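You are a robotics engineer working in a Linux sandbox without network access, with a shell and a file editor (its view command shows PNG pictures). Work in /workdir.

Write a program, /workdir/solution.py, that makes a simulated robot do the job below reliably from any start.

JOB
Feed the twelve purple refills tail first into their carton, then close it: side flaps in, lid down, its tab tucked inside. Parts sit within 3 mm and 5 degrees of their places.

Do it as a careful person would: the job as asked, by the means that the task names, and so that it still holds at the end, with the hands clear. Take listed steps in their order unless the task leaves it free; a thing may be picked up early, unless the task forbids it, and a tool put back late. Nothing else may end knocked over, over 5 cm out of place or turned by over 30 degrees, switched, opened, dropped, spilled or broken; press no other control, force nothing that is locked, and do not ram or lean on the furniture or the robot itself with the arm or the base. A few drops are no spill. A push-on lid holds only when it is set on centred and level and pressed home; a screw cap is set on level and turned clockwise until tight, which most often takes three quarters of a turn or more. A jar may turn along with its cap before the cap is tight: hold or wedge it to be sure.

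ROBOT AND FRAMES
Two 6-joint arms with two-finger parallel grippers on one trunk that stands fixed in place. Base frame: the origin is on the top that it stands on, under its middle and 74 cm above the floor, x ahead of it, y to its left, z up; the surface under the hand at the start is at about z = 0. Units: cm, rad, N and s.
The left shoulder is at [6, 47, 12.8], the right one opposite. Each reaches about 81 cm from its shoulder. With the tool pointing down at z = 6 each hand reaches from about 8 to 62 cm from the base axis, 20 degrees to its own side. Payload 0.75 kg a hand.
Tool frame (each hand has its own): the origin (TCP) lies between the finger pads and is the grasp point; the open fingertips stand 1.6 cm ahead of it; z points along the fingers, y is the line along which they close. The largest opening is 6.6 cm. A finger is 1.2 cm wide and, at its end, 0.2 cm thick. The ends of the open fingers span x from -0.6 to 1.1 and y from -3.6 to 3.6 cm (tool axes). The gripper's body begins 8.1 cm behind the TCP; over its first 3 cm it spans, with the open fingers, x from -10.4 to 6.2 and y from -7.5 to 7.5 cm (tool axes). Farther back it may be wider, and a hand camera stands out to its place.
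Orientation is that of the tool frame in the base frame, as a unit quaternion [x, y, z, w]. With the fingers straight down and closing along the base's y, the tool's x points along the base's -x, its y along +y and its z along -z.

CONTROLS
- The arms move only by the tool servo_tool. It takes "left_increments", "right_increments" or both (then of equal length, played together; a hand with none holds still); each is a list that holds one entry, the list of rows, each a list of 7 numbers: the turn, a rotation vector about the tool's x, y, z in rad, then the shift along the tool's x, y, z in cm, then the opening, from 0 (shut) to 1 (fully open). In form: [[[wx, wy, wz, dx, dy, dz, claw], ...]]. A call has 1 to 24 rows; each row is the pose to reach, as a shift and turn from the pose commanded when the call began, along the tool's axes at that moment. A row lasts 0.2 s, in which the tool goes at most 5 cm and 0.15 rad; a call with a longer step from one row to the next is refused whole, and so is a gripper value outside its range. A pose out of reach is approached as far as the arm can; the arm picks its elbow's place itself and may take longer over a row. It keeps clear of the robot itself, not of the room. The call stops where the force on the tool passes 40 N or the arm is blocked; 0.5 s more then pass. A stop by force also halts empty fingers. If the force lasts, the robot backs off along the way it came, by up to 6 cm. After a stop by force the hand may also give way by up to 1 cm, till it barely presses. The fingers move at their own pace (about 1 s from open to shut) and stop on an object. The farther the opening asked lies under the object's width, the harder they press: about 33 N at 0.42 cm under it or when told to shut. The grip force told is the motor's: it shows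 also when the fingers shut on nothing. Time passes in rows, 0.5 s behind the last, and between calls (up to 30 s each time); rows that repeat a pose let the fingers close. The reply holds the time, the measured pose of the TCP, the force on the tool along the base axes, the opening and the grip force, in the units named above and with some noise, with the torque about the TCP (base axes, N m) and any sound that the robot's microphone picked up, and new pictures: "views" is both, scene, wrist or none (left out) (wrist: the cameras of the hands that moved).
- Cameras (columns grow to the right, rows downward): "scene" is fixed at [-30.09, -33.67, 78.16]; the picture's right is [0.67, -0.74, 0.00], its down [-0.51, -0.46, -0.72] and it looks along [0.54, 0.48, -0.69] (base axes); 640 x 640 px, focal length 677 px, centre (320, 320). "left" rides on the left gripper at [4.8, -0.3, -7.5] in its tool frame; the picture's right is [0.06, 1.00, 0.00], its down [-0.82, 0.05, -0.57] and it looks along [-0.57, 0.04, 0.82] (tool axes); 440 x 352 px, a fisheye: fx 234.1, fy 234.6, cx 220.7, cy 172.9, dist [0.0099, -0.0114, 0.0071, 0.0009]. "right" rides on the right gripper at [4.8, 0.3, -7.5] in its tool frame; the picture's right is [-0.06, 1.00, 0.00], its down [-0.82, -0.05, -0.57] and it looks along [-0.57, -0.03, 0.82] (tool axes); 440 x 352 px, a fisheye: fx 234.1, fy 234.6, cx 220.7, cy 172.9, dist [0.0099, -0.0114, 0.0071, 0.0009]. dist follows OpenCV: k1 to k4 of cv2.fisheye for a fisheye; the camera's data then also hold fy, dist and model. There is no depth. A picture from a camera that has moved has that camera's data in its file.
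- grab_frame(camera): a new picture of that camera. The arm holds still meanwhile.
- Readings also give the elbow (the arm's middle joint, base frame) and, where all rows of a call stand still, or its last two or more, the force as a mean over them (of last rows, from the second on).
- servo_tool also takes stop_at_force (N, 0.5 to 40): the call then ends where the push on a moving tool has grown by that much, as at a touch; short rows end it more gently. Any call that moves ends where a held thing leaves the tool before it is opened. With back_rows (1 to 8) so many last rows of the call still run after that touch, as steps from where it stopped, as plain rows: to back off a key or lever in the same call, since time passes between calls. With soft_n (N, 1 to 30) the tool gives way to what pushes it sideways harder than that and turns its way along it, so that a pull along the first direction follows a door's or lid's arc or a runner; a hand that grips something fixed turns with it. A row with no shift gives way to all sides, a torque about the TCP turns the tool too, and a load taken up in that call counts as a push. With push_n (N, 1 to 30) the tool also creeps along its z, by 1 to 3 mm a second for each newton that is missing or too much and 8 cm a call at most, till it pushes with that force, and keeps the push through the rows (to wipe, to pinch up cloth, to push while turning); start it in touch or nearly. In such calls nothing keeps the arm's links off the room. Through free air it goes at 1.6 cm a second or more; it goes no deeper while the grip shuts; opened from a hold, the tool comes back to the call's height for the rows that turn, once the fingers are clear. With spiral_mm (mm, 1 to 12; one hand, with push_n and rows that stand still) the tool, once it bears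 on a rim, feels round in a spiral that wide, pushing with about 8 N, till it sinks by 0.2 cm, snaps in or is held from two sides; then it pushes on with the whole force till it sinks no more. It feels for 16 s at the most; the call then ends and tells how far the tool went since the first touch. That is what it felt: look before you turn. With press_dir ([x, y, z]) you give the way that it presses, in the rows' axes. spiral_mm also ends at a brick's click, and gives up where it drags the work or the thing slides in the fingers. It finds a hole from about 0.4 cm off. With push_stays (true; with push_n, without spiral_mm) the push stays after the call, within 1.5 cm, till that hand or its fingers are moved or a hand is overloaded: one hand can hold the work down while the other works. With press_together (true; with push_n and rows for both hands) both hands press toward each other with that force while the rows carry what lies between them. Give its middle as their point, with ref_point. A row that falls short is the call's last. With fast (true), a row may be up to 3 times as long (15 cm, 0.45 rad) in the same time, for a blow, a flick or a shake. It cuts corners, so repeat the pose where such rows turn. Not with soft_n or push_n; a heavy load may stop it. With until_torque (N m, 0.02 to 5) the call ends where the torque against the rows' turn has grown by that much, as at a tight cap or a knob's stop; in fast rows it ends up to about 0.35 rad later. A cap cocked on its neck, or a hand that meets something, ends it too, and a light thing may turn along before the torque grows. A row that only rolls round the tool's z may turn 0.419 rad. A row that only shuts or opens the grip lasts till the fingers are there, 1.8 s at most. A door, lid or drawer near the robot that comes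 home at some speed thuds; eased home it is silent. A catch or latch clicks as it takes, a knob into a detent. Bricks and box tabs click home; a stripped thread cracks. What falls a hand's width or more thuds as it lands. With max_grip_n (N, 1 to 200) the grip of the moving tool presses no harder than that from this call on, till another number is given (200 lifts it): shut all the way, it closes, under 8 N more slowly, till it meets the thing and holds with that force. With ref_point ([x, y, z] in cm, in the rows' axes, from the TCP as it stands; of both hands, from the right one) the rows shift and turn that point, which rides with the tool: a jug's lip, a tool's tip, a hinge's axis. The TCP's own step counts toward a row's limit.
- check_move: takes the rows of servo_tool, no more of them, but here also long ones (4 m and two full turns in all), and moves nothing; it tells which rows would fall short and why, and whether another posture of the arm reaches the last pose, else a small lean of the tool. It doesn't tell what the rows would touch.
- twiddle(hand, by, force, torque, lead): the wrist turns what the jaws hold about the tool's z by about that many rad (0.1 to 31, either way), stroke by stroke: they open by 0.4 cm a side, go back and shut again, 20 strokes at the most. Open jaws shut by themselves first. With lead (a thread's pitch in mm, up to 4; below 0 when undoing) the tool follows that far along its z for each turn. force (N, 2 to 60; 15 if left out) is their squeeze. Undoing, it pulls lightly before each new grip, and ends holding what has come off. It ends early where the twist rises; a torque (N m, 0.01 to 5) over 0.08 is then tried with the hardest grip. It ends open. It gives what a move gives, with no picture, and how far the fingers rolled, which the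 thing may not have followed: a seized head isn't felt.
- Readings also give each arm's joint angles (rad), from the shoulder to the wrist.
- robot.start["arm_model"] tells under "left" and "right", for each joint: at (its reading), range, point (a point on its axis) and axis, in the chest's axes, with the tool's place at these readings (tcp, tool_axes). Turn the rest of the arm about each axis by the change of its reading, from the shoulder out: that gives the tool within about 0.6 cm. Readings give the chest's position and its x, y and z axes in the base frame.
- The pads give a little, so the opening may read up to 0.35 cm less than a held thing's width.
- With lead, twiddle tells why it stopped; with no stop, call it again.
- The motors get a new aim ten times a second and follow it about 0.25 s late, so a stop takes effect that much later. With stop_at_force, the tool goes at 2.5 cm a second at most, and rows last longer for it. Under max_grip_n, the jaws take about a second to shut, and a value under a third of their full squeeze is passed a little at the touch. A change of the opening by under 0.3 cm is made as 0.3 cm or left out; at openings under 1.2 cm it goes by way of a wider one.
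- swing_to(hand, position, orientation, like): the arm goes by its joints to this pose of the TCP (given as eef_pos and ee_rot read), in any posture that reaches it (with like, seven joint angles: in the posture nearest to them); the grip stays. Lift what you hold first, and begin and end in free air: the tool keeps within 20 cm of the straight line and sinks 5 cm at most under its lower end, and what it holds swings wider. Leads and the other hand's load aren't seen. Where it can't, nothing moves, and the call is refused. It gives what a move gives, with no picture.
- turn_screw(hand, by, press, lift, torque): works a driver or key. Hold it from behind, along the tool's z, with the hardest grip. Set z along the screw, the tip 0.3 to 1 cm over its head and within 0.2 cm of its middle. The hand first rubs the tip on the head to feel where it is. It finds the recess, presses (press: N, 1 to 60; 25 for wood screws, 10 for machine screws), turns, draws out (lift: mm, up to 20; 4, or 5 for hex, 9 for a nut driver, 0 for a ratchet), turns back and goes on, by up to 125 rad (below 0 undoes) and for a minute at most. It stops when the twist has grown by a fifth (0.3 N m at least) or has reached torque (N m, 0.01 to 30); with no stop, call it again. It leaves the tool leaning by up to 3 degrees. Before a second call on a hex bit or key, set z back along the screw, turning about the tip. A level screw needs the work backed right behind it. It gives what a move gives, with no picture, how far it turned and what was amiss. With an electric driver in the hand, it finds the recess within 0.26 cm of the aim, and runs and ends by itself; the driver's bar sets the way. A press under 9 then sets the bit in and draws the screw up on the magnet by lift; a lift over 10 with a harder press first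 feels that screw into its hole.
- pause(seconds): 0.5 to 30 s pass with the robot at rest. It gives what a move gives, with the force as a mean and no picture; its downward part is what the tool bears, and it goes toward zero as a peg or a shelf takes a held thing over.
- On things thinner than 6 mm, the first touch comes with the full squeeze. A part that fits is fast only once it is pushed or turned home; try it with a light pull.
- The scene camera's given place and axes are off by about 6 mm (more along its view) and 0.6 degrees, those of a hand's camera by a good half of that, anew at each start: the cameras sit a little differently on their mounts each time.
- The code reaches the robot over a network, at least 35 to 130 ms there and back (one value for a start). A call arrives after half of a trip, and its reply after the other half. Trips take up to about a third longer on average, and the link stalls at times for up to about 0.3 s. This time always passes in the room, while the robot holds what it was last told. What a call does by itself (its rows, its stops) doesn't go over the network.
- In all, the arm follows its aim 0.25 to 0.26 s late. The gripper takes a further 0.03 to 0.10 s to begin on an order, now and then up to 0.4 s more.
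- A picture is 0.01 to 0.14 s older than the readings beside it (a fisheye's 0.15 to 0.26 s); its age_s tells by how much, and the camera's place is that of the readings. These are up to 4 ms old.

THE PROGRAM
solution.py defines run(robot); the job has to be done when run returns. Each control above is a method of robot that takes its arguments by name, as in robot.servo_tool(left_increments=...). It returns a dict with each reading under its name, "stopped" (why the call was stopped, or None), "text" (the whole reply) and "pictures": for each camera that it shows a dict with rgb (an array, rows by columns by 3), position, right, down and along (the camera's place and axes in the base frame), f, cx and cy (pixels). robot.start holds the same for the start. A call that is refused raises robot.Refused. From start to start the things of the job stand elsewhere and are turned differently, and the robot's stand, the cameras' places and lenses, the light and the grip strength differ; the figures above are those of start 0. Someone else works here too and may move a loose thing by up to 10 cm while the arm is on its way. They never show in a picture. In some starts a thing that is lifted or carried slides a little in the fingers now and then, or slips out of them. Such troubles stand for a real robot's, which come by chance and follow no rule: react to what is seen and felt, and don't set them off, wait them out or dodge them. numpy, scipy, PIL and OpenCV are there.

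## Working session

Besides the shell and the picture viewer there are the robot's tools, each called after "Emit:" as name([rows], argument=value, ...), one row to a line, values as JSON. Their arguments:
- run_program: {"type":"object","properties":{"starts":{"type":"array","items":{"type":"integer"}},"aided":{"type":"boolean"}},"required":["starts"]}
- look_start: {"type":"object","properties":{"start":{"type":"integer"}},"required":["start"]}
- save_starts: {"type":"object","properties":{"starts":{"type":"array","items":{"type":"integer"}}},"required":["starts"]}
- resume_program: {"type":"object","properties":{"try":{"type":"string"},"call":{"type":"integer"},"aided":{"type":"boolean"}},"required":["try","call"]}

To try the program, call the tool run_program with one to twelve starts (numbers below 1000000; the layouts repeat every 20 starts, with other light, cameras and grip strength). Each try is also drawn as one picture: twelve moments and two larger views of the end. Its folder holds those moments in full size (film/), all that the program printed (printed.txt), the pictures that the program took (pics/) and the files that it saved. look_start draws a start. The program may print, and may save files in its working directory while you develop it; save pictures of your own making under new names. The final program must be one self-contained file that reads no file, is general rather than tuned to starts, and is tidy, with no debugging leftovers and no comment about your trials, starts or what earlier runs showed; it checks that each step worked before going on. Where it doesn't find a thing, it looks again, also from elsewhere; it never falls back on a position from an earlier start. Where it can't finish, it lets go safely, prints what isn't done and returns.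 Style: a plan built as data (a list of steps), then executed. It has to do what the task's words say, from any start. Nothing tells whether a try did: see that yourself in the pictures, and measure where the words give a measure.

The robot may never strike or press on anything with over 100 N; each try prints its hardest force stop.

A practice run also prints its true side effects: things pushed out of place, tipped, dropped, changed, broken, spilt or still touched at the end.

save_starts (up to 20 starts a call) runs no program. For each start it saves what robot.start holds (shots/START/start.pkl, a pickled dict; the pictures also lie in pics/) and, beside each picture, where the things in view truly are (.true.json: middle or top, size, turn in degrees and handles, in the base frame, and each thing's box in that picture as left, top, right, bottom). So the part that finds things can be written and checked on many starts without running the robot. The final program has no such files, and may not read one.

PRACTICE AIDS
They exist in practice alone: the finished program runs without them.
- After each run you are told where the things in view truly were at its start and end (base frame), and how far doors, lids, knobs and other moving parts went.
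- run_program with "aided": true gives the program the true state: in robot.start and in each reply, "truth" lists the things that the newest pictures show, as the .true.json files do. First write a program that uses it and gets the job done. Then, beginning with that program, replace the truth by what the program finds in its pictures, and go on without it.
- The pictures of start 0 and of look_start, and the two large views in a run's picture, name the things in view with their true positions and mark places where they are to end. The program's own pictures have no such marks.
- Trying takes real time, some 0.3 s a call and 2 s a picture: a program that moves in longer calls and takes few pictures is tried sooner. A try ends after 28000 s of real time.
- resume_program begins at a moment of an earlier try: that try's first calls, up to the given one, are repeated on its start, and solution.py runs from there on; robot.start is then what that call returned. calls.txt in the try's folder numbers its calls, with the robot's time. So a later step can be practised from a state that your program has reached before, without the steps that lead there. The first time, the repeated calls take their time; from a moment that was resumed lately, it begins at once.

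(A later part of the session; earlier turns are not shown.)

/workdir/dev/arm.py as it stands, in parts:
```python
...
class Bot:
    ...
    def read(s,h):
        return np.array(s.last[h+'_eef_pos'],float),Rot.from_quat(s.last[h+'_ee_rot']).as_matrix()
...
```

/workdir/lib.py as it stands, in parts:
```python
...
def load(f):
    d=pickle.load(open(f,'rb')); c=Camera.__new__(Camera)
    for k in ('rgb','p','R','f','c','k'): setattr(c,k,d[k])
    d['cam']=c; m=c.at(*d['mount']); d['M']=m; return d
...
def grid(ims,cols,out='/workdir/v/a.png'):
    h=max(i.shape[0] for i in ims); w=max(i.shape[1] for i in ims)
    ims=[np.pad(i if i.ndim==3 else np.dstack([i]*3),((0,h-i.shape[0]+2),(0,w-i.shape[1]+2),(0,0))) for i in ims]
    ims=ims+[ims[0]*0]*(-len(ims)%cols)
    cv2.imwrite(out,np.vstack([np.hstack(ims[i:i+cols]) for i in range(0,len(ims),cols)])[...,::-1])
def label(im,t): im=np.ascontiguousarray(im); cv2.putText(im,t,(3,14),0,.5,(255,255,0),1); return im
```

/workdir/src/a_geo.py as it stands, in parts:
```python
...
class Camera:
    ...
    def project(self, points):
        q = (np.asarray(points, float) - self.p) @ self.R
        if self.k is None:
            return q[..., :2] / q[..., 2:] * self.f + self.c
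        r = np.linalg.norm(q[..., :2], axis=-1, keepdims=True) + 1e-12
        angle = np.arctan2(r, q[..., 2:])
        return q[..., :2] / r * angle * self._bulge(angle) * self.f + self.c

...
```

```bash
cd /workdir && ls src runs && cat mk.sh st.sh && cat src/a_geo.py src/b_board.py
```

```text
runs:
002_start1
003_start0
004_start0
005_start0
006_start0
007_start0
008_start0
009_start0
009_start1
009_start3
010_start1
011_start0
012_start0
013_start0
014_start0
014_start1
014_start2
015_start0
015_start1
016_start0
017_start0
018_start0
018_start5
019_start0
019_start6
020_start0
021_start0
021_start6
022_start0
022_start3
022_start7
023_start0

src:
a_geo.py
b_board.py
c_arm.py
e10.py
e11.py
e12.py
e13.py
e14.py
e15.py
e16.py
e5.py
e7.py
e8.py
e9.py
s_state.py
y_close.py
z_dbg.py
#!/bin/sh
cd /workdir/src; cat "$@" > ../solution.py
#!/bin/sh
# st.sh run call -> src/s_state.py
sed 's/^STATE [0-9]* /S=/' /workdir/runs/$1/state_$2.txt > /workdir/src/s_state.py
"""Feeds twelve refills into their carton and closes it.

All poses are given in the frame of the work board: its origin is on the table under the carton,
x points to the lid's hinge, y along the racks, z up. Lengths are in cm.
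"""
import copy

import cv2
import numpy as np
from scipy.ndimage import map_coordinates
from scipy.spatial.transform import Rotation

# ---------------------------------------------------------------- geometry


def unit(v):
    return np.asarray(v, float) / np.linalg.norm(v)


def turn(rotvec):
    return cv2.Rodrigues(np.asarray(rotvec, float))[0]


def turn_of(R):
    return Rotation.from_matrix(R).as_rotvec()


def axes(z, x):
    z = unit(z)
    x = unit(np.asarray(x, float) - z * np.dot(x, z))
    return np.stack([x, np.cross(z, x), z], 1)


class Camera:
    """A pinhole or fisheye camera at position p with axes R (right, down, along)."""

    def __init__(self, picture):
        self.rgb = picture["rgb"]
        self.p = np.array(picture["position"], float)
        self.R = axes(picture["along"], picture["right"])
        self.f = np.array([picture["f"], picture.get("fy", picture["f"])], float)
        self.c = np.array([picture["cx"], picture["cy"]], float)
        self.k = np.array(picture["dist"], float) if picture.get("model") == "fisheye" else None

    def at(self, p, R):
        other = copy.copy(self)
        other.p, other.R = p, R
        return other

    def nudged(self, step):
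        return self.at(self.p + step[:3], turn(step[3:]) @ self.R)

    def _bulge(self, angle):
        return np.polyval([*self.k[::-1], 1], angle * angle)

    def project(self, points):
        q = (np.asarray(points, float) - self.p) @ self.R
        if self.k is None:
            return q[..., :2] / q[..., 2:] * self.f + self.c
        r = np.linalg.norm(q[..., :2], axis=-1, keepdims=True) + 1e-12
        angle = np.arctan2(r, q[..., 2:])
        return q[..., :2] / r * angle * self._bulge(angle) * self.f + self.c

    def rays(self, pixels):
        m = (np.asarray(pixels, float) - self.c) / self.f
        if self.k is None:
            d = np.concatenate([m, np.ones_like(m[..., :1])], -1)
        else:
            r = np.linalg.norm(m, axis=-1, keepdims=True) + 1e-12
            angle = r
            for _ in range(5):
                angle = r / self._bulge(angle)
            d = np.concatenate([m / r * np.sin(angle), np.cos(angle)], -1)
        return d @ self.R.T / np.linalg.norm(d, axis=-1, keepdims=True)

    def normals(self, points, tangents):
        """Pixels of points on edges, the edges' normals there, and their pixels per cm."""
        uv = self.project(points)
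        t = (self.project(points + 0.02 * tangents) - uv) / 0.02
        scale = np.linalg.norm(t, axis=1) + 1e-9
        return uv, np.stack([-t[:, 1], t[:, 0]], 1) / scale[:, None], scale

    def slopes(self, points, normals):
        """How far points move along their normals in the picture as the camera is nudged."""
        uv = self.project(points)
        return np.stack([((self.nudged(e * 1e-4).project(points) - uv) * normals).sum(1) / 1e-4
                         for e in np.eye(6)], 1)


def sample(image, uv):
    return map_coordinates(image, [uv[..., 1], uv[..., 0]], order=1, mode="nearest")


def blurred(image, sigma=0.7):
    return cv2.GaussianBlur(image.astype(np.float32), (0, 0), sigma)


def warmth(rgb):
    """Red less blue: high on wood, low on the mat."""
    image = blurred(rgb)
    return image[..., 0] - image[..., 2]


def steepest_rise(image, uv, normals, reach):
    """Offset along each normal of the steepest rise of the image, and its height."""
    s = np.arange(-reach - 1, reach + 1.01, 0.5)
    profile = sample(image, uv[:, None] + s[None, :, None] * normals[:, None])
    rise, s = profile[:, 4:] - profile[:, :-4], s[2:-2]
    j = np.clip((rise * (1 - 0.3 * (s / reach) ** 2)).argmax(1), 1, len(s) - 2)
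    a, b, c = (rise[np.arange(len(j)), j + i] for i in (-1, 0, 1))
    return s[j] + 0.5 * np.clip(0.5 * (a - c) / np.minimum(a - 2 * b + c, -1e-6), -1, 1), b


def robust_step(slopes, offsets, scale, stiffness, strain):
    """The step that explains the offsets, outliers aside, against a prior already off by strain."""
    step = np.zeros(slopes.shape[1])
    for _ in range(8):
        w = 1 / (1 + ((offsets - slopes @ step) / scale) ** 2)
        step = np.linalg.solve(slopes.T @ (slopes * w[:, None]) + stiffness,
                               slopes.T @ (w * offsets) - stiffness @ strain)
    return step, offsets - slopes @ step


# ---------------------------------------------------------------- the work board

RIM, HALF_X, HALF_Y = 20.1, 2.05, 2.7      # the carton's mouth
FLOOR = 1.5                                # the carton's floor
FLAP, LID, TAB = 1.85, 4.1, 1.3            # lengths from the creases
LENGTH, WIDTH, SLOT_FOOT = 18.0, 2.7, 1.3  # a refill, and where its tail stands in a rack
SLOTS = [(x, side * y) for y in (22.5, 18.0, 13.5) for x in (-4.0, 4.0) for side in (1, -1)]

# The mat, the carton's holder and the four racks, as pairs of opposite corners.
BLOCKS = np.array([((-8.37, -26.86, 0.829), (8.37, 26.86, 0.83)),
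                   ((-3.83, -4.22, 0.83), (3.83, 4.22, 6.97))]
                  + [((x - 1.62, y - 7.21, 0.83), (x + 1.62, y + 7.21, 6.02))
                     for x in (-4, 4) for y in (-18, 18)])
CARTON = [((-2.2, -2.85, 6), (2.2, 2.85, 20.1)), ((-2.1, -3.7, 20), (2.1, 3.7, 22)),
          ((2, -2.8, 20), (3.4, 2.8, 22.5)), ((3, -2.8, 21.5), (5.3, 2.8, 25))]
EDGE_BIAS = 0.48                           # px by which wood bleeds into the mat


def block_edges(step):
    """Points along all edges of the blocks, their directions and their blocks' numbers."""
    rows = []
    for i, (low, high) in enumerate(BLOCKS):
        for a in range(3):
            u, v = (a + 1) % 3, (a + 2) % 3
            n = max(1, int((high[a] - low[a]) / step))
            for pu in (low[u], high[u]):
                for pv in (low[v], high[v]):
                    part = np.zeros((n, 7))
                    part[:, a] = low[a] + (high[a] - low[a]) * (np.arange(n) + 0.5) / n
                    part[:, u], part[:, v], part[:, 3 + a], part[:, 6] = pu, pv, 1, i
                    rows.append(part)
    rows = np.concatenate(rows)
    return rows[:, :3], rows[:, 3:6], rows[:, 6].astype(int)


EDGES = block_edges(0.6)


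def first_hit(origin, rays, boxes):
    """The number of the box that each ray meets first (-1: none), and the distance."""
    d = np.where(abs(rays) < 1e-9, 1e-9, rays)[:, None, :]
    a, b = (boxes[None, :, 0] - origin) / d, (boxes[None, :, 1] - origin) / d
    near, far = np.minimum(a, b).max(-1), np.maximum(a, b).min(-1)
    t = np.where((near < far) & (near > 0), near, 1e3)
    return np.where(t.min(1) < 1e3, t.argmin(1), -1), t.min(1)


def solids(slots):
    """The blocks and all that stands on them and may hide them."""
    refills = [((x - 0.3, y - 1.45, 6), (x + 0.3, y + 1.45, 19.4)) for x, y in slots]
    return np.concatenate([BLOCKS, np.array(CARTON + refills, float)])


def outline(camera, slots, free):
    """Edge points at which wood borders on the mat in this view, with normals toward the wood."""
    points, tangents, block = EDGES
    low, high = BLOCKS[block, 0], BLOCKS[block, 1]
    facing = ((points <= low + 1e-6) & (camera.p < low)) | ((points >= high - 1e-6) & (camera.p > high))
    uv, n, scale = camera.normals(points, tangents)
    keep = np.where(block == 0, points[:, 2] >= high[:, 2] - 1e-6, facing.sum(1) == 1)
    keep &= ((points - camera.p) @ camera.R[:, 2] > 1) & (scale > 0.6)
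    keep &= ((uv > 4) & (uv < np.array(free.shape[::-1]) - 5)).all(1) & (sample(free, uv) > 0.5)
    points, uv, n, block, facing = points[keep], uv[keep], n[keep], block[keep], facing[keep]
    ahead, behind = (first_hit(camera.p, camera.rays(uv + s * n), solids(slots))[0] for s in (2.5, -2.5))
    keep = (ahead == 0) != (behind == 0)
    keep &= np.where(ahead == 0, behind, ahead) == np.where(block == 0, -1, block)
    n = n * np.where(ahead == 0, -1, 1)[:, None]
    inward = camera.rays(uv + 2 * n)
    beside = camera.p + inward * first_hit(camera.p, inward, BLOCKS)[1][:, None]
    keep &= (block == 0) | ((abs(beside - points) * facing).sum(1) < 0.01)
    return points[keep], uv[keep], n[keep]


def contrast(image, free, uv, normals, gap):
    """Mean rise of the image across many candidate outlines at once."""
    def pick(source, q):
        return source[np.clip(q[..., 1] + 0.5, 0, source.shape[0] - 1).astype(int),
                      np.clip(q[..., 0] + 0.5, 0, source.shape[1] - 1).astype(int)]
    rise = pick(image, uv + gap * normals) - pick(image, uv - gap * normals)
    limit = 0.5 * np.ptp(np.percentile(image, [10, 90]))
    return (np.clip(rise, -limit, limit) * pick(free, uv)).mean(-1)


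def aim(camera, slots, free, span):
    """Turns the camera, by up to span degrees about each axis, onto the board's outline."""
    points, uv, n = (a[::2] for a in outline(camera, slots, np.ones_like(free)))
    if len(points) < 20:
        return camera
    steps = np.radians(np.arange(-span, span + 0.01, 1.0))
    grid = np.array([(a, b, c) for a in steps for b in steps for c in steps[::2]])
    flow = np.stack([(camera.nudged(np.r_[0, 0, 0, camera.R @ e * 0.02]).project(points) - uv) / 0.02
                     for e in np.eye(3)], -1)
    score = contrast(blurred(warmth(camera.rgb), 1.5), free, uv + np.einsum("nij,gj->gni", flow, grid), n, 3)
    return camera.nudged(np.r_[0, 0, 0, camera.R @ grid[score.argmax()]])


def fit_board(camera, slots, free, prior, stiffness):
    """The camera's pose that lays the outline onto the picture, and the share of it that matches."""
    image = warmth(camera.rgb)
    for reach in (8, 5, 3, 2, 2, 2):
        points, uv, n = outline(camera, slots, free)
        if len(points) < 40:
            return camera, 0.0
        offset, rise = steepest_rise(image, uv, n, reach)
        good = rise > max(2.0, 0.25 * np.percentile(rise, 75))
        strain = np.r_[camera.p - prior.p, turn_of(camera.R @ prior.R.T)]
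        step, rest = robust_step(camera.slopes(points[good], n[good]), offset[good] - EDGE_BIAS,
                                 max(0.5, reach / 4), stiffness, strain)
        camera = camera.nudged(step)
    return camera, float((abs(rest) < 0.7).sum() / len(points))


def find_board(picture, slots):
    """The board's origin and axes in the base frame from a scene picture, or None."""
    camera = Camera(picture)
    free = np.ones(camera.rgb.shape[:2], np.float32)
    image = blurred(warmth(camera.rgb), 2.5)
    middle = np.array([24.0, 0, 0])
    shifts = np.array([(x, y, 0) for x in np.arange(-16, 16.1) for y in np.arange(-20, 20.1)])
    best = []
    for yaw in np.radians(np.arange(-30, 31, 3)):
        R = turn([0, 0, yaw])
        view = camera.at(R.T @ (camera.p - middle), R.T @ camera.R)
        points, _, n = (a[::2] for a in outline(view, slots, free))
        if len(points) > 20:
            score = contrast(image, free, view.project(points + (shifts @ R)[:, None]), n, 4)
            best.append((score.max(), middle + shifts[score.argmax()], R))
    for _, origin, R in sorted(best, key=lambda b: -b[0])[:3]:
        view = camera.at(R.T @ (camera.p - origin), R.T @ camera.R)
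        view, match = fit_board(view, slots, free, view, np.diag([0.1] * 3 + [30.0] * 3))
        if match > 0.45:
            R = camera.R @ view.R.T
            origin = camera.p - R @ view.p
            ray = unit(origin - camera.p)
            return origin - ray * origin[2] / ray[2], turn([0, 0, turn_of(R)[2]])
    return None
```

```bash
cd /workdir && cat src/c_arm.py src/z_dbg.py src/y_close.py
```

```text
# ---------------------------------------------------------------- the arms

OPENING = 6.6
# A finger's outline as its hand's camera sees it, wide open, in the tool frame.
FINGER = np.array([[1.852, 5.299, -3.171], [0.858, 3.332, 1.637], [-0.105, 3.286, 1.532], [-2.067, 3.772, -4.5]])
TIP = np.array([-0.1, 0, 1.55])            # the lowest corner of the shut fingers
POSTURE = [0.8, -0.4, 0, 2.0, 0.5, 0.9, 2.3]
DEAD_BAND = np.array([4, 8, 5.5, 3.5, 3.5, 3.5]) * 1e-3   # rad that a joint trails its aim by friction


class Trouble(Exception):
    """A step could not be done."""


def camera_mount(picture, p, R):
    """A hand camera's true pose in its tool frame, from the outline of the open fingers."""
    given = Camera(picture)
    given = given.at(R.T @ (given.p - p), R.T @ given.R)
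    image = np.sqrt(blurred(given.rgb).mean(2))
    points, tangents = [], []
    for side in (1, -1):
        corners = FINGER * [1, side, 1]
        for i, (first, last, count) in enumerate([(0.05, 0.92, 14), (0.25, 0.75, 5), (0.04, 0.95, 24)]):
            edge = corners[i + 1] - corners[i]
            points += [corners[i] + t * edge for t in np.linspace(first, last, count)]
            tangents += [side * unit(edge)] * count
    points, tangents = np.array(points), np.array(tangents)
    stiffness = np.diag(1 / np.array([0.9, 0.9, 1.2, 0.0105, 0.0105, 0.0105]) ** 2)
    strain = np.zeros(6)
    for reach in (20, 12, 6, 3, 2):
        camera = given.nudged(strain)
        uv, n, _ = camera.normals(points, tangents)
        offset, rise = steepest_rise(image, uv, n, reach)
        good = rise > 0.3 * np.median(rise)
        strain = strain + robust_step(camera.slopes(points[good], n[good]), offset[good],
                                      max(0.5, reach / 5), stiffness, strain)[0]
    return given.nudged(strain)


def past_fingers(mount, width):
    """1 where a hand's camera sees past its own fingers, else 0."""
    height, breadth = mount.rgb.shape[:2]
    free = np.ones((height, breadth), np.uint8)
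    for side, far in ((1, breadth + 50), (-1, -50)):
        a, b, c, d = (FINGER - [0, (OPENING - width) / 2, 0]) * [1, side, 1]
        uv = mount.project([a, (a + b) / 2, b, c, d, d + 0.45 * (d - c)])
        corners = np.vstack([[far, uv[0, 1] - 12], uv[0] - [0, 10], uv[1:],
                             [uv[-1, 0], height + 50], [far, height + 50]])
        cv2.fillPoly(free, [np.round(corners).astype(np.int32)], 0)
    return cv2.erode(free, np.ones((9, 9), np.uint8)).astype(np.float32)


class Arm:
    """One arm, steered in the board's frame. Its camera tells how far the readings are off."""

    def __init__(self, cell, name):
        self.cell, self.robot, self.name = cell, cell.robot, name
        self.side = 1 if name == "left" else -1
        self.model = {key: np.array(value) for key, value in self.robot.start["arm_model"][name].items()}
        self.aim = self.reading()
        self.claw = min(1.0, self.width() / OPENING)
        self.slack = np.zeros(6)
        self.mount = None
        self.shift, self.twist = np.zeros(3), np.eye(3)
        self.located = False

    def reading(self):
        state = self.cell.state
        return (np.array(state[self.name + "_eef_pos"], float),
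                Rotation.from_quat(state[self.name + "_ee_rot"]).as_matrix())

    def width(self):
        return self.cell.state[self.name + "_grip_width"]

    def joints(self):
        return np.array(self.cell.state[self.name + "_joint angles"], float)

    def pose(self):
        """Where the tool truly is on the board."""
        p, R = self.reading()
        return self.cell.axes.T @ (p - self.cell.origin) + self.shift, self.twist @ self.cell.axes.T @ R

    def as_read(self, p, R):
        return self.cell.origin + self.cell.axes @ (p - self.shift), self.cell.axes @ self.twist.T @ R

    def tilted(self, tilt, roll=0.0):
        """Fingers closing along x, leaning by tilt toward this arm, their ends swung to +x by roll."""
        s, c = np.sin(np.radians(tilt)), np.cos(np.radians(tilt))
        return turn([0, -np.radians(roll), 0]) @ axes([0, -self.side * s, -c], [0, -self.side * c, s])

    def jacobian(self, joints):
        model, R, t, lines = self.model, np.eye(3), np.zeros(3), []
        for axis, point, angle in zip(model["axis"], model["point"], joints - model["at"]):
            lines.append((R @ axis, R @ point + t))
            step = turn(axis * angle)
            t, R = t + R @ (point - step @ point), R @ step
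        tcp = R @ model["tcp"] + t
        return np.array([np.r_[np.cross(a, tcp - o), a] for a, o in lines if a.any()]).T

    def rows(self, way, speed):
        """Aims that lead the tool along the way, each joint's friction allowed for."""
        joints = self.joints()
        driven = self.model["axis"].any(1)
        p, R = self.reading()
        lead, lead_turn, slack = self.aim[0] - p, self.aim[1] @ R.T, self.slack
        for goal, goal_R in (self.as_read(np.asarray(q, float), Q) for q, Q in way):
            step = np.r_[goal - p, turn_of(goal_R @ R.T)]
            count = int(max(np.linalg.norm(step[:3]) / speed, np.linalg.norm(step[3:]) / 0.1)) + 1
            for _ in range(count):
                p, R = p + step[:3] / count, turn(step[3:] / count) @ R
                J = self.jacobian(joints)
                change = np.linalg.lstsq(J, step / count, rcond=1e-4)[0]
                joints[driven] += change
                slack = np.where(abs(change) * count > 0.001, DEAD_BAND * np.sign(change), slack)
                extra = J @ (slack - self.slack)
                yield p + lead + extra[:3], turn(extra[3:]) @ lead_turn @ R, slack

    def play(self, aims, **options):
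        """Sends the aims; False where the robot stopped short."""
        for i in range(0, len(aims), 24):
            p0, R0 = self.aim
            part = aims[i:i + 24]
            rows = [[*map(float, turn_of(R0.T @ R)), *map(float, R0.T @ (p - p0)), float(self.claw)]
                    for p, R, _ in part]
            reply = self.cell.call("servo_tool", **{self.name + "_increments": [rows]}, **options)
            self.aim, self.slack = part[-1][:2], part[-1][2]
            if reply["stopped"]:
                self.aim = self.reading()
                return False
        return True

    def move(self, *way, speed=2.5, claw=None, **options):
        """Goes through the poses (position, axes) at speed cm a row."""
        if claw is not None:
            self.claw = claw
        aims = list(self.rows(way, speed))
        return self.play(aims + aims[-1:], **options)

    def settle(self, p, R, within=0.1, tries=3, speed=1.5):
        for _ in range(tries):
            now, now_R = self.pose()
            if np.linalg.norm(now - p) < within and np.linalg.norm(turn_of(R @ now_R.T)) < within / 15:
                break
            self.move((p, R), speed=speed)

    def creep(self, point, goal):
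        """Edges a point of the tool frame to an x and y by shoulder and elbow, which slip least."""
        for _ in range(16):
            p, R = self.pose()
            gap = goal - (p + R @ point)[:2]
            if abs(gap).max() < 0.07:
                break
            J = self.jacobian(self.joints())[:, [0, 2]]
            motion = self.cell.axes.T @ (J[:3] + np.cross(J[3:].T, self.reading()[1] @ point).T)
            change = np.linalg.solve(motion[:2], gap)
            change = np.where(abs(change) > 0.001, np.clip(change, -0.003, 0.003), 0)
            slack = self.slack.copy()
            slack[[0, 2]] = np.where(change, DEAD_BAND[[0, 2]] * np.sign(change), slack[[0, 2]])
            step = J @ (change + 0.3 * (slack - self.slack)[[0, 2]])
            self.play([(self.aim[0] + step[:3], turn(step[3:]) @ self.aim[1], slack)] * 2)

    def grip(self, claw, rows=4, **options):
        self.claw = claw
        return self.play([(*self.aim, self.slack)] * rows, **options)

    def swing(self, p, R):
        p, R = self.as_read(np.asarray(p, float), R)
        self.cell.call("swing_to", hand=self.name, position=p.tolist(), like=POSTURE,
                       orientation=Rotation.from_matrix(R).as_quat().tolist())
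        self.aim, self.slack = (p, R), np.zeros(6)

    def camera(self):
        """A new picture, placed on the board by the readings."""
        p, R = self.pose()
        return Camera(self.cell.picture(self.name)).at(p + R @ self.mount.p, R @ self.mount.R)

    def locate(self):
        """Corrects the readings by a picture of the board; returns the camera, or None."""
        guess = self.camera()
        free = past_fingers(self.mount, self.width())
        stiffness = np.diag([0.1] * 3 + [30.0] * 3)
        for span in ((3, 9) if self.located else (9,)):
            camera, match = fit_board(aim(guess, self.cell.slots, free, span), self.cell.slots, free, guess, stiffness)
            if match > 0.55:
                before, before_R = self.pose()
                R = camera.R @ self.mount.R.T
                self.shift = self.shift + camera.p - R @ self.mount.p - before
                self.twist = turn(turn_of(R @ before_R.T @ self.twist))
                self.located, self.match = True, match
                return camera
        return None


class Cell:
    """The robot, its newest readings and what is known of the board."""

    def __init__(self, robot):
        self.robot, self.state = robot, dict(robot.start)
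        self.origin, self.axes = np.zeros(3), np.eye(3)
        self.slots = list(SLOTS)
        self.arms = {name: Arm(self, name) for name in ("left", "right")}

    def call(self, control, **arguments):
        reply = getattr(self.robot, control)(**arguments)
        self.state.update(reply)
        return reply

    def picture(self, camera):
        return self.call("grab_frame", camera=camera)["pictures"][camera]


# ---- development hooks
import pickle
np.set_printoptions(precision=2,suppress=True,linewidth=170)
class D: n=0; truth=None; O=None; log=[]; cell=None; seen={}; loud=True; keep=True
_call=Cell.call
def call(self,control,**a):
    r=_call(self,control,**a); D.n+=1; D.cell=self
    if D.O is None and self.robot.start.get('truth'):
        D.O=np.array([18.8,0.5,0])
        for t in self.robot.start['truth']:
            if t['name'].endswith('lid'): D.O=np.array([18.8,t['pivot'][1],0])
    if r.get('truth') and control=='grab_frame': D.truth=r['truth']
    if r.get('stopped'): print(f'[{D.n}] STOP',r['stopped'][:70])
    if control!='grab_frame':
        for w in ('hear','sound','click','thud'):
            if w in r['text']: print(f'[{D.n}] SOUND',[l for l in r['text'].split('\n') if w in l]); break
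    return r
Cell.call=call
def keep(arm,cam,tag):
    pickle.dump(dict(rgb=cam.rgb,p=cam.p,R=cam.R,f=cam.f,c=cam.c,k=cam.k,arm=arm.name,pose=arm.pose(),mount=(arm.mount.p,arm.mount.R),truth=D.truth,O=D.O,slots=list(arm.cell.slots),
        poses={h:a.pose() for h,a in arm.cell.arms.items()},state={k:v for k,v in arm.cell.state.items() if k not in('pictures','arm_model','text','truth')}),open(f'{D.n:04d}_{arm.name[0]}_{tag}.pkl','wb'))
_locate=Arm.locate
def locate(self,*a,**k):
    import sys; tag=sys._getframe(1).f_code.co_name
    p0,R0=self.pose(); cam=_locate(self,*a,**k); p,R=self.pose()
    if D.loud or cam is None: print(f'[{D.n}] {self.name[0]} {tag}','LOST' if cam is None else '',p,'jump',p-p0,np.degrees(turn_of(R@R0.T)).round(1),'m',round(getattr(self,'match',0),2))
    if cam is not None and D.keep: keep(self,cam,tag)
    return cam
Arm.locate=locate
def tr(what='pr',tag=''):
    if D.truth is None: return
    parts={};ref=[]
    for t in D.truth:
        c=np.array(t['centre'])-D.O
        if 'now' in t: parts[t['name'][18:]]=t['now']; parts.update({'hinge':(np.array(t['pivot'])-D.O).round(1).tolist()} if t['name'].endswith('lid') else {})
        elif 'carton' in t['name']: parts['carton']=(c.round(1).tolist(),t['yaw'],t['tilt'])
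        elif not any(np.linalg.norm(c-[x,y,10.3])<.25 for x,y in SLOTS): ref.append((round(c[0],1),round(c[1],1),round(c[2],1),t['tilt']))
    print(f'[{D.n}]   {tag}',dict(sorted(parts.items())) if 'p' in what else '',' '.join('(%g %g %g|%g)'%r for r in sorted(ref,key=lambda r:(r[1]>0,-r[0]))) if 'r' in what else '')
def state_of(cell):
    print('STATE',D.n,repr(dict(origin=cell.origin.tolist(),axes=cell.axes.tolist(),slots=cell.slots,O=None if D.O is None else D.O.tolist(),n=D.n,arms={h:dict(aim=[a.aim[0].tolist(),a.aim[1].tolist()],claw=a.claw,slack=a.slack.tolist(),shift=a.shift.tolist(),twist=a.twist.tolist(),mount=[a.mount.p.tolist(),a.mount.R.tolist(),a.mount.f.tolist(),a.mount.c.tolist(),a.mount.k.tolist()],model={k:v.tolist() for k,v in a.model.items()}) for h,a in cell.arms.items()})),file=open(f'state_{D.n}.txt','w'))
def restore(robot,S):
    robot.start.setdefault('arm_model',{h:S['arms'][h]['model'] for h in S['arms']})
    if 'left_eef_pos' not in robot.start: robot.start.update(robot.pause(seconds=.5))
    cell=Cell(robot); cell.origin=np.array(S['origin']); cell.axes=np.array(S['axes']); cell.slots=S['slots']; D.n=S['n']; D.O=None if S['O'] is None else np.array(S['O'])
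    for h,a in cell.arms.items():
        s=S['arms'][h]; a.aim=tuple(map(np.array,s['aim'])); a.claw=s['claw']; a.slack,a.shift,a.twist=(np.array(s[k]) for k in('slack','shift','twist')); a.located=True
        m=Camera.__new__(Camera); m.p,m.R,m.f,m.c,m.k=map(np.array,s['mount']); m.rgb=np.zeros((352,440,3),np.uint8); a.mount=m
    return cell
def begin(robot):
    cell=Cell(robot); cell.origin,cell.axes=find_board(robot.start['pictures']['scene'],SLOTS)
    for h,a in cell.arms.items(): a.mount=camera_mount(robot.start['pictures'][h],*a.reading())
    for h,a in cell.arms.items():
        p,R=a.pose(); a.move(([8,a.side*max(22,abs(p[1])),33],R))
    for h,a in cell.arms.items():
        a.swing([0,20*a.side,30],a.tilted(40)); a.locate(); a.settle([0,20*a.side,30],a.tilted(40),.3); a.locate()
    return cell
def must(a):
    if a.locate() is None: raise Trouble('lost')
def at(a,x,y,h,w=0,roll=0,tilt=55):
    """pose with the FRONT fingertip's inner corner at x,y,RIM+h"""
    R=a.tilted(tilt,roll); c=turn([0,-np.radians(roll),0])[:,0]
    return np.array([x,y*a.side,RIM+h])+c*w/2-R@TIP,R
def tips(a):
    p,R=a.pose(); c=R[:,1]*np.sign(R[0,1]); w=a.width()
    return 'F %s B %s'%((p+R@TIP-c*w/2)-[0,0,RIM],(p+R@TIP+c*w/2)[[0,2]]-[0,RIM])
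def glide(a,A,B,n):
    """from one (x,y,h,w,roll,tilt) to another in n rows, the opening in step"""
    way=[np.array(A)+(np.array(B)-np.array(A))*(i+1)/n for i in range(n)]
    aims=list(a.rows([at(a,*q) for q in way],9)); assert len(aims)==n,(len(aims),n)
    p0,R0=a.aim
    rows=[[*map(float, turn_of(R0.T @ R)), *map(float, R0.T @ (p - p0)), float(q[3]/6.6)] for (p,R,_),q in zip(aims,way)]
    a.cell.call('servo_tool',**{a.name+'_increments':[rows+rows[-1:]]}); a.aim,a.slack,a.claw=aims[-1][:2],aims[-1][2],B[3]/6.6
```

```bash
cd /workdir && cat src/e15.py src/e16.py && cat lib.py ov.py && ls runs/023_start0
```

```text
def run(robot):
    D.loud=False; D.keep=False
    cell=begin(robot); L,Rr=cell.arms.values()
    for a in (L,Rr): a.move(([0,25*a.side,29],a.tilted(40)))
    for a in (L,Rr):
        R=a.tilted(40); a.move(([-3,5*a.side,39],R),([-.5,0,38.8],R)); must(a); a.move(([-.5,0,38.5],R)); must(a); a.high=(a.shift,a.twist)
        a.move(([0,25*a.side,29],R))
    try: fill(cell)
    except Trouble as e: print('TROUBLE',e)
    cell.picture('scene'); inside()
    state_of(cell)
def must(a):
    if a.locate() is None: raise Trouble('lost')
def inside(**k):
    T=[(*(t['centre']-D.O),t['tilt']) for t in D.truth if 'refill' in t['name'] and 'carton' not in t['name'] and abs(t['centre'][1]-D.O[1])<4]
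    print(f'[{D.n}]',' '.join('(%.1f %.1f|%g)'%(t[0],t[1],t[3]) for t in sorted(T,key=lambda t:(t[1]>0,-t[0]))),**k)
def fill(cell):
    L,Rr=cell.arms.values(); log=open('log.txt','w')
    for i,(sx,sy) in enumerate(SLOTS):
        a,o=(L,Rr) if sy>0 else (Rr,L); sg=a.side; R=a.tilted(40); k=i//2
        g=np.array([sx,sy+.6*sg,19.0])
        a.move(([sx,sy,26],R),(g+[0,0,3.3],R),claw=.4); must(a); a.settle(g+[0,0,3.3],R,.3,1)
        a.move((g,R),speed=1.2); must(a); a.settle(g,R,.15,2)
        a.grip(0,5); p,Rt=a.pose()
        if a.width()<.03: raise Trouble('missed')
        foot=Rt.T@(np.array([sx,sy,SLOT_FOOT])-p); foot[1]=0; up=Rt.T@[0,0,1.]; up[1]=0; up=unit(up)
        cell.slots.remove((sx,sy))
        def held(f,lean=0):
            Q=axes([np.sin(np.radians(lean)),0,np.cos(np.radians(lean))],[0,1,0])@axes(up,R.T@[0,1,0]).T
            return np.array(f,float)-Q@foot,Q
        def ends():
            p,Rt=a.pose(); return p+Rt@foot,p+Rt@(foot+18*up)
        def say(tag):
            f,h=ends(); c=(f+h)/2; t=min((np.array(t['centre'])-D.O for t in D.truth if 'refill' in t['name']),key=lambda v:np.linalg.norm(v-c),default=c*np.nan)
            print(i,tag,f,h[:2],'t-p',(t-c).round(1),a.width(),file=log)
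            if not np.linalg.norm(t-c)<.5: print(i,tag,'OFF',(t-c).round(1),'w',a.width())
            if a.width()<.03: raise Trouble('dropped')
        def bring(goal,tol,n,speed,lean=0):
            for _ in range(n):
                f,h=ends()
                if (abs(f-goal)<tol).all() and (abs(h-f-[.314*lean,0,18])<[.2,.2,1]).all(): break
                a.move(held(goal,lean),speed=speed)
        a.move((p+[0,0,6],Rt),speed=1.2); cell.picture('scene'); say('lift')
        xf=1.0-.24*i; xe=-.3-.09*i; y=-1.17*sg; ye=-.8*sg
        a.move(held([sx,sy,21.8]))
        a.shift,a.twist=a.high
        a.move(held([-3.6,6.5*sg,21.6]),held([-3.6,ye,21.6]))
        a.move(held([xe,ye,21.3]),speed=1); bring([xe,ye,20.9],[.2,.25,.6],5,1); cell.picture('scene'); say('over')
        a.move(held([xe,ye,18.3]),speed=.5)
        if ends()[0][2]>19.0: a.move(held(ends()[0]-[0,0,.8]),speed=.5)
        if ends()[0][2]>19.1: cell.picture('scene'); say('jam'); raise Trouble('jam')
        xl=max(min(xf-.3,xe),-1.6)
        for z,lean,t in ((14,0,.3),(8,1,.8),(5.2,1.7,1)):
            if not a.move(held([xe+t*(xl-xe),-.95*sg,z],lean),speed=.8): raise Trouble('stop')
            must(a)
        bring([max(xf-.25,-1.6),y*.87,4.6 if i<2 else 4.1],[.25,.2,.3],3,.4,1.8); must(a)
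        a.creep(foot,[xf,y]); cell.picture(a.name); say('down')
        a.grip(.12,4); p,Rt=a.pose(); a.move((p+[0,0,2.5],Rt),speed=1); a.move(([0,0,26],R),claw=.5); must(a); inside(file=log,flush=True)
        a.move(([0,25*sg,29],R))
def run(robot):
    cell=restore(robot,S); L,Rr=cell.arms.values()
    for a in (L,Rr):
        a.move(([0,14*a.side,27],a.tilted(68)),claw=1); must(a)
    for a in (L,Rr):
        for y,h,roll in ((9,4,0),(6,3,0),(6,2,15),(4,4.5,15)):
            a.move(at(a,-2.5,y,h,6.6,roll,68)); must(a)
        a.move(([0,14*a.side,27],a.tilted(68)))
    cell.picture('scene'); tr('p')
import pickle,glob,json,time,sys
for f in ('a_geo','b_board','c_arm'): exec(open(f'/workdir/src/{f}.py').read())
np.set_printoptions(precision=2,suppress=True,linewidth=170)
def load(f):
    d=pickle.load(open(f,'rb')); c=Camera.__new__(Camera)
    for k in ('rgb','p','R','f','c','k'): setattr(c,k,d[k])
    d['cam']=c; m=c.at(*d['mount']); d['M']=m; return d
def pic(f):
    j=json.load(open(f[:-4]+'.json')); j['rgb']=cv2.imread(f)[...,::-1].copy(); return Camera(j)
def ortho(c,o,u,v,ur,vr,res=.01,gain=None):
    a=np.arange(*ur,res); b=np.arange(*vr,res); P=np.array(o,float)+a[None,:,None]*np.array(u,float)+b[:,None,None]*np.array(v,float)
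    uv=c.project(P).astype(np.float32); im=cv2.remap(c.rgb,uv[...,0],uv[...,1],cv2.INTER_CUBIC)
    return im if gain is None else (255*(im/255)**gain).astype(np.uint8)
def grid(ims,cols,out='/workdir/v/a.png'):
    h=max(i.shape[0] for i in ims); w=max(i.shape[1] for i in ims)
    ims=[np.pad(i if i.ndim==3 else np.dstack([i]*3),((0,h-i.shape[0]+2),(0,w-i.shape[1]+2),(0,0))) for i in ims]
    ims=ims+[ims[0]*0]*(-len(ims)%cols)
    cv2.imwrite(out,np.vstack([np.hstack(ims[i:i+cols]) for i in range(0,len(ims),cols)])[...,::-1])
def label(im,t): im=np.ascontiguousarray(im); cv2.putText(im,t,(3,14),0,.5,(255,255,0),1); return im
exec(open('/workdir/lib.py').read())
def overlay(d,s=2):
    c=d['cam']; free=past_fingers(d['M'],d['state'][d['arm']+'_grip_width'])
    P,uv,n=outline(c,d['slots'],free); im=cv2.resize((255*(c.rgb/255)**.75).astype(np.uint8),None,fx=s,fy=s,interpolation=cv2.INTER_CUBIC)
    off,rise=steepest_rise(warmth(c.rgb),uv,n,2)
    for q,o in zip(uv,off): cv2.circle(im,tuple(int(round((x+.5)*s-.5)) for x in q),1,(0,255,0) if abs(o-EDGE_BIAS)<.7 else (255,0,0),-1)
    return im,len(P)
def corr(d):
    st=d['state']; h=d['arm']; p=np.array(st[h+'_eef_pos'])-d['O']; R=Rotation.from_quat(st[h+'_ee_rot']).as_matrix()
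    return d['pose'][0]-p,np.degrees(turn_of(d['pose'][1]@R.T))
if __name__=='__main__':
    ims=[]
    for f in sys.argv[1:]:
        d=load(f); im,n=overlay(d,1.4); ims.append(label(im,f.split('/')[-1][:6]+' n=%d'%n)); print(f,d['pose'][0],*corr(d),n)
    grid(ims,3)
0454_l_must.pkl
0456_r_must.pkl
0458_l_must.pkl
0460_l_must.pkl
0462_l_must.pkl
0464_l_must.pkl
0467_r_must.pkl
0469_r_must.pkl
0471_r_must.pkl
0473_r_must.pkl
calls.txt
film
film.png
pics
printed.txt
solution.py
```

```bash
cd /workdir && cat > t18.py <<'E'
exec(open('/workdir/lib.py').read())
ims=[]
for f in sorted(glob.glob('runs/023_start0/*.pkl'))[2:]:
    d=load(f); c=d['cam']; s=2
    im=cv2.resize((255*(c.rgb/255)**.75).astype(np.uint8),None,fx=s,fy=s,interpolation=cv2.INTER_CUBIC)
    P=np.array([(sx*2.05,sy*2.7,20.1) for sx,sy in((1,1),(1,-1),(-1,-1),(-1,1))])
    for q in c.project(P): cv2.circle(im,tuple(int(round((x+.5)*s-.5)) for x in q),2,(255,0,0),-1)
    ims.append(label(im[100:600,140:740],f.split('/')[-1][:6]+str(d['pose'][0].round(1))))
grid(ims,3)
E
python3 t18.py; cat runs/023_start0/printed.txt; cat src/e9.py
```

```text
[454] l must  [-0.25 14.02 26.01] jump [-0.42  0.15 -0.66] [2.1 0.5 0. ] m 0.95
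[456] r must  [  0.18 -14.37  25.98] jump [ 0.02 -0.42 -0.6 ] [-2.1  0.6 -0.1] m 0.97
[458] l must  [ 0.48 10.37 24.57] jump [-0.36 -0.09 -0.  ] [-0.3 -0.2 -0.3] m 0.97
[460] l must  [ 0.68  7.41 23.88] jump [-0.07  0.02  0.05] [-0.3  0.1 -0.1] m 0.99
[462] l must  [ 0.61  7.22 24.04] jump [ 0.03 -0.12  0.19] [ 0.1 -0.1 -0. ] m 0.97
[464] l must  [ 0.72  5.33 25.65] jump [ 0.12 -0.02  0.05] [-0.3 -0.1  0.2] m 0.99
[467] r must  [  0.77 -10.63  24.6 ] jump [-0.13  0.02 -0.01] [-0.1  0.1  0.3] m 0.99
[469] r must  [ 0.82 -7.27 23.79] jump [-0.04  0.01  0.01] [0.  0.  0.1] m 0.99
[471] r must  [ 0.58 -7.36 23.98] jump [ 0.04 -0.03  0.07] [ 0.1  0.  -0. ] m 0.99
[473] r must  [ 0.59 -5.44 25.99] jump [0.07 0.05 0.14] [ 0.5 -0.  -0.1] m 0.99
[475]    {'hinge': [2.1, 0.0, 20.1], 'left flap': 112.0, 'lid': 120.3, 'right flap': 118.1, 'tuck tab': 12.0} 
def run(robot):
    D.loud=False
    cell=begin(robot); L,Rr=cell.arms.values()
    for a in (L,Rr): a.move(([0,25*a.side,29],a.tilted(40)))
    a=L
    P=lambda y,h: at(a,.2,y,h,0,0,40)
    a.move(P(7,5),P(5.2,3),claw=0); must(a); a.settle(*P(5.2,2.4))
    a.move(P(5,.7),P(1.7,.7),P(1.3,0),speed=.5); must(a); tr('p','down '+tips(a))
    def up(tag):
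        a.move(P(1.9,2.5),speed=1); must(a); tr('p',tag)
    up('first')
    cell.call('pause',seconds=30); must(a); tr('p','30 s later')
    for i in range(4):
        a.move(P(2,.8),P(1.4,-.1),speed=.7); up('repeat')
    for i in range(2):
        a.move(P(2,.8),P(1.4,-.1),speed=.7); cell.call('pause',seconds=30); up('held 30')
    a.move(P(2,.8),P(1.4,-.1),P(1.4,-1.2),speed=.7); must(a); tr('p','hard '+tips(a)+str(cell.state['left_wrist_force'])); up('hard')
    a.move(P(2.3,.8),P(2.45,-.1),P(2.45,-1.5),speed=.7); must(a); tr('p','hard crease '+tips(a)+str(cell.state['left_wrist_force'])); up('hard')
    cell.call('pause',seconds=30); must(a); tr('p','30 s later')
```

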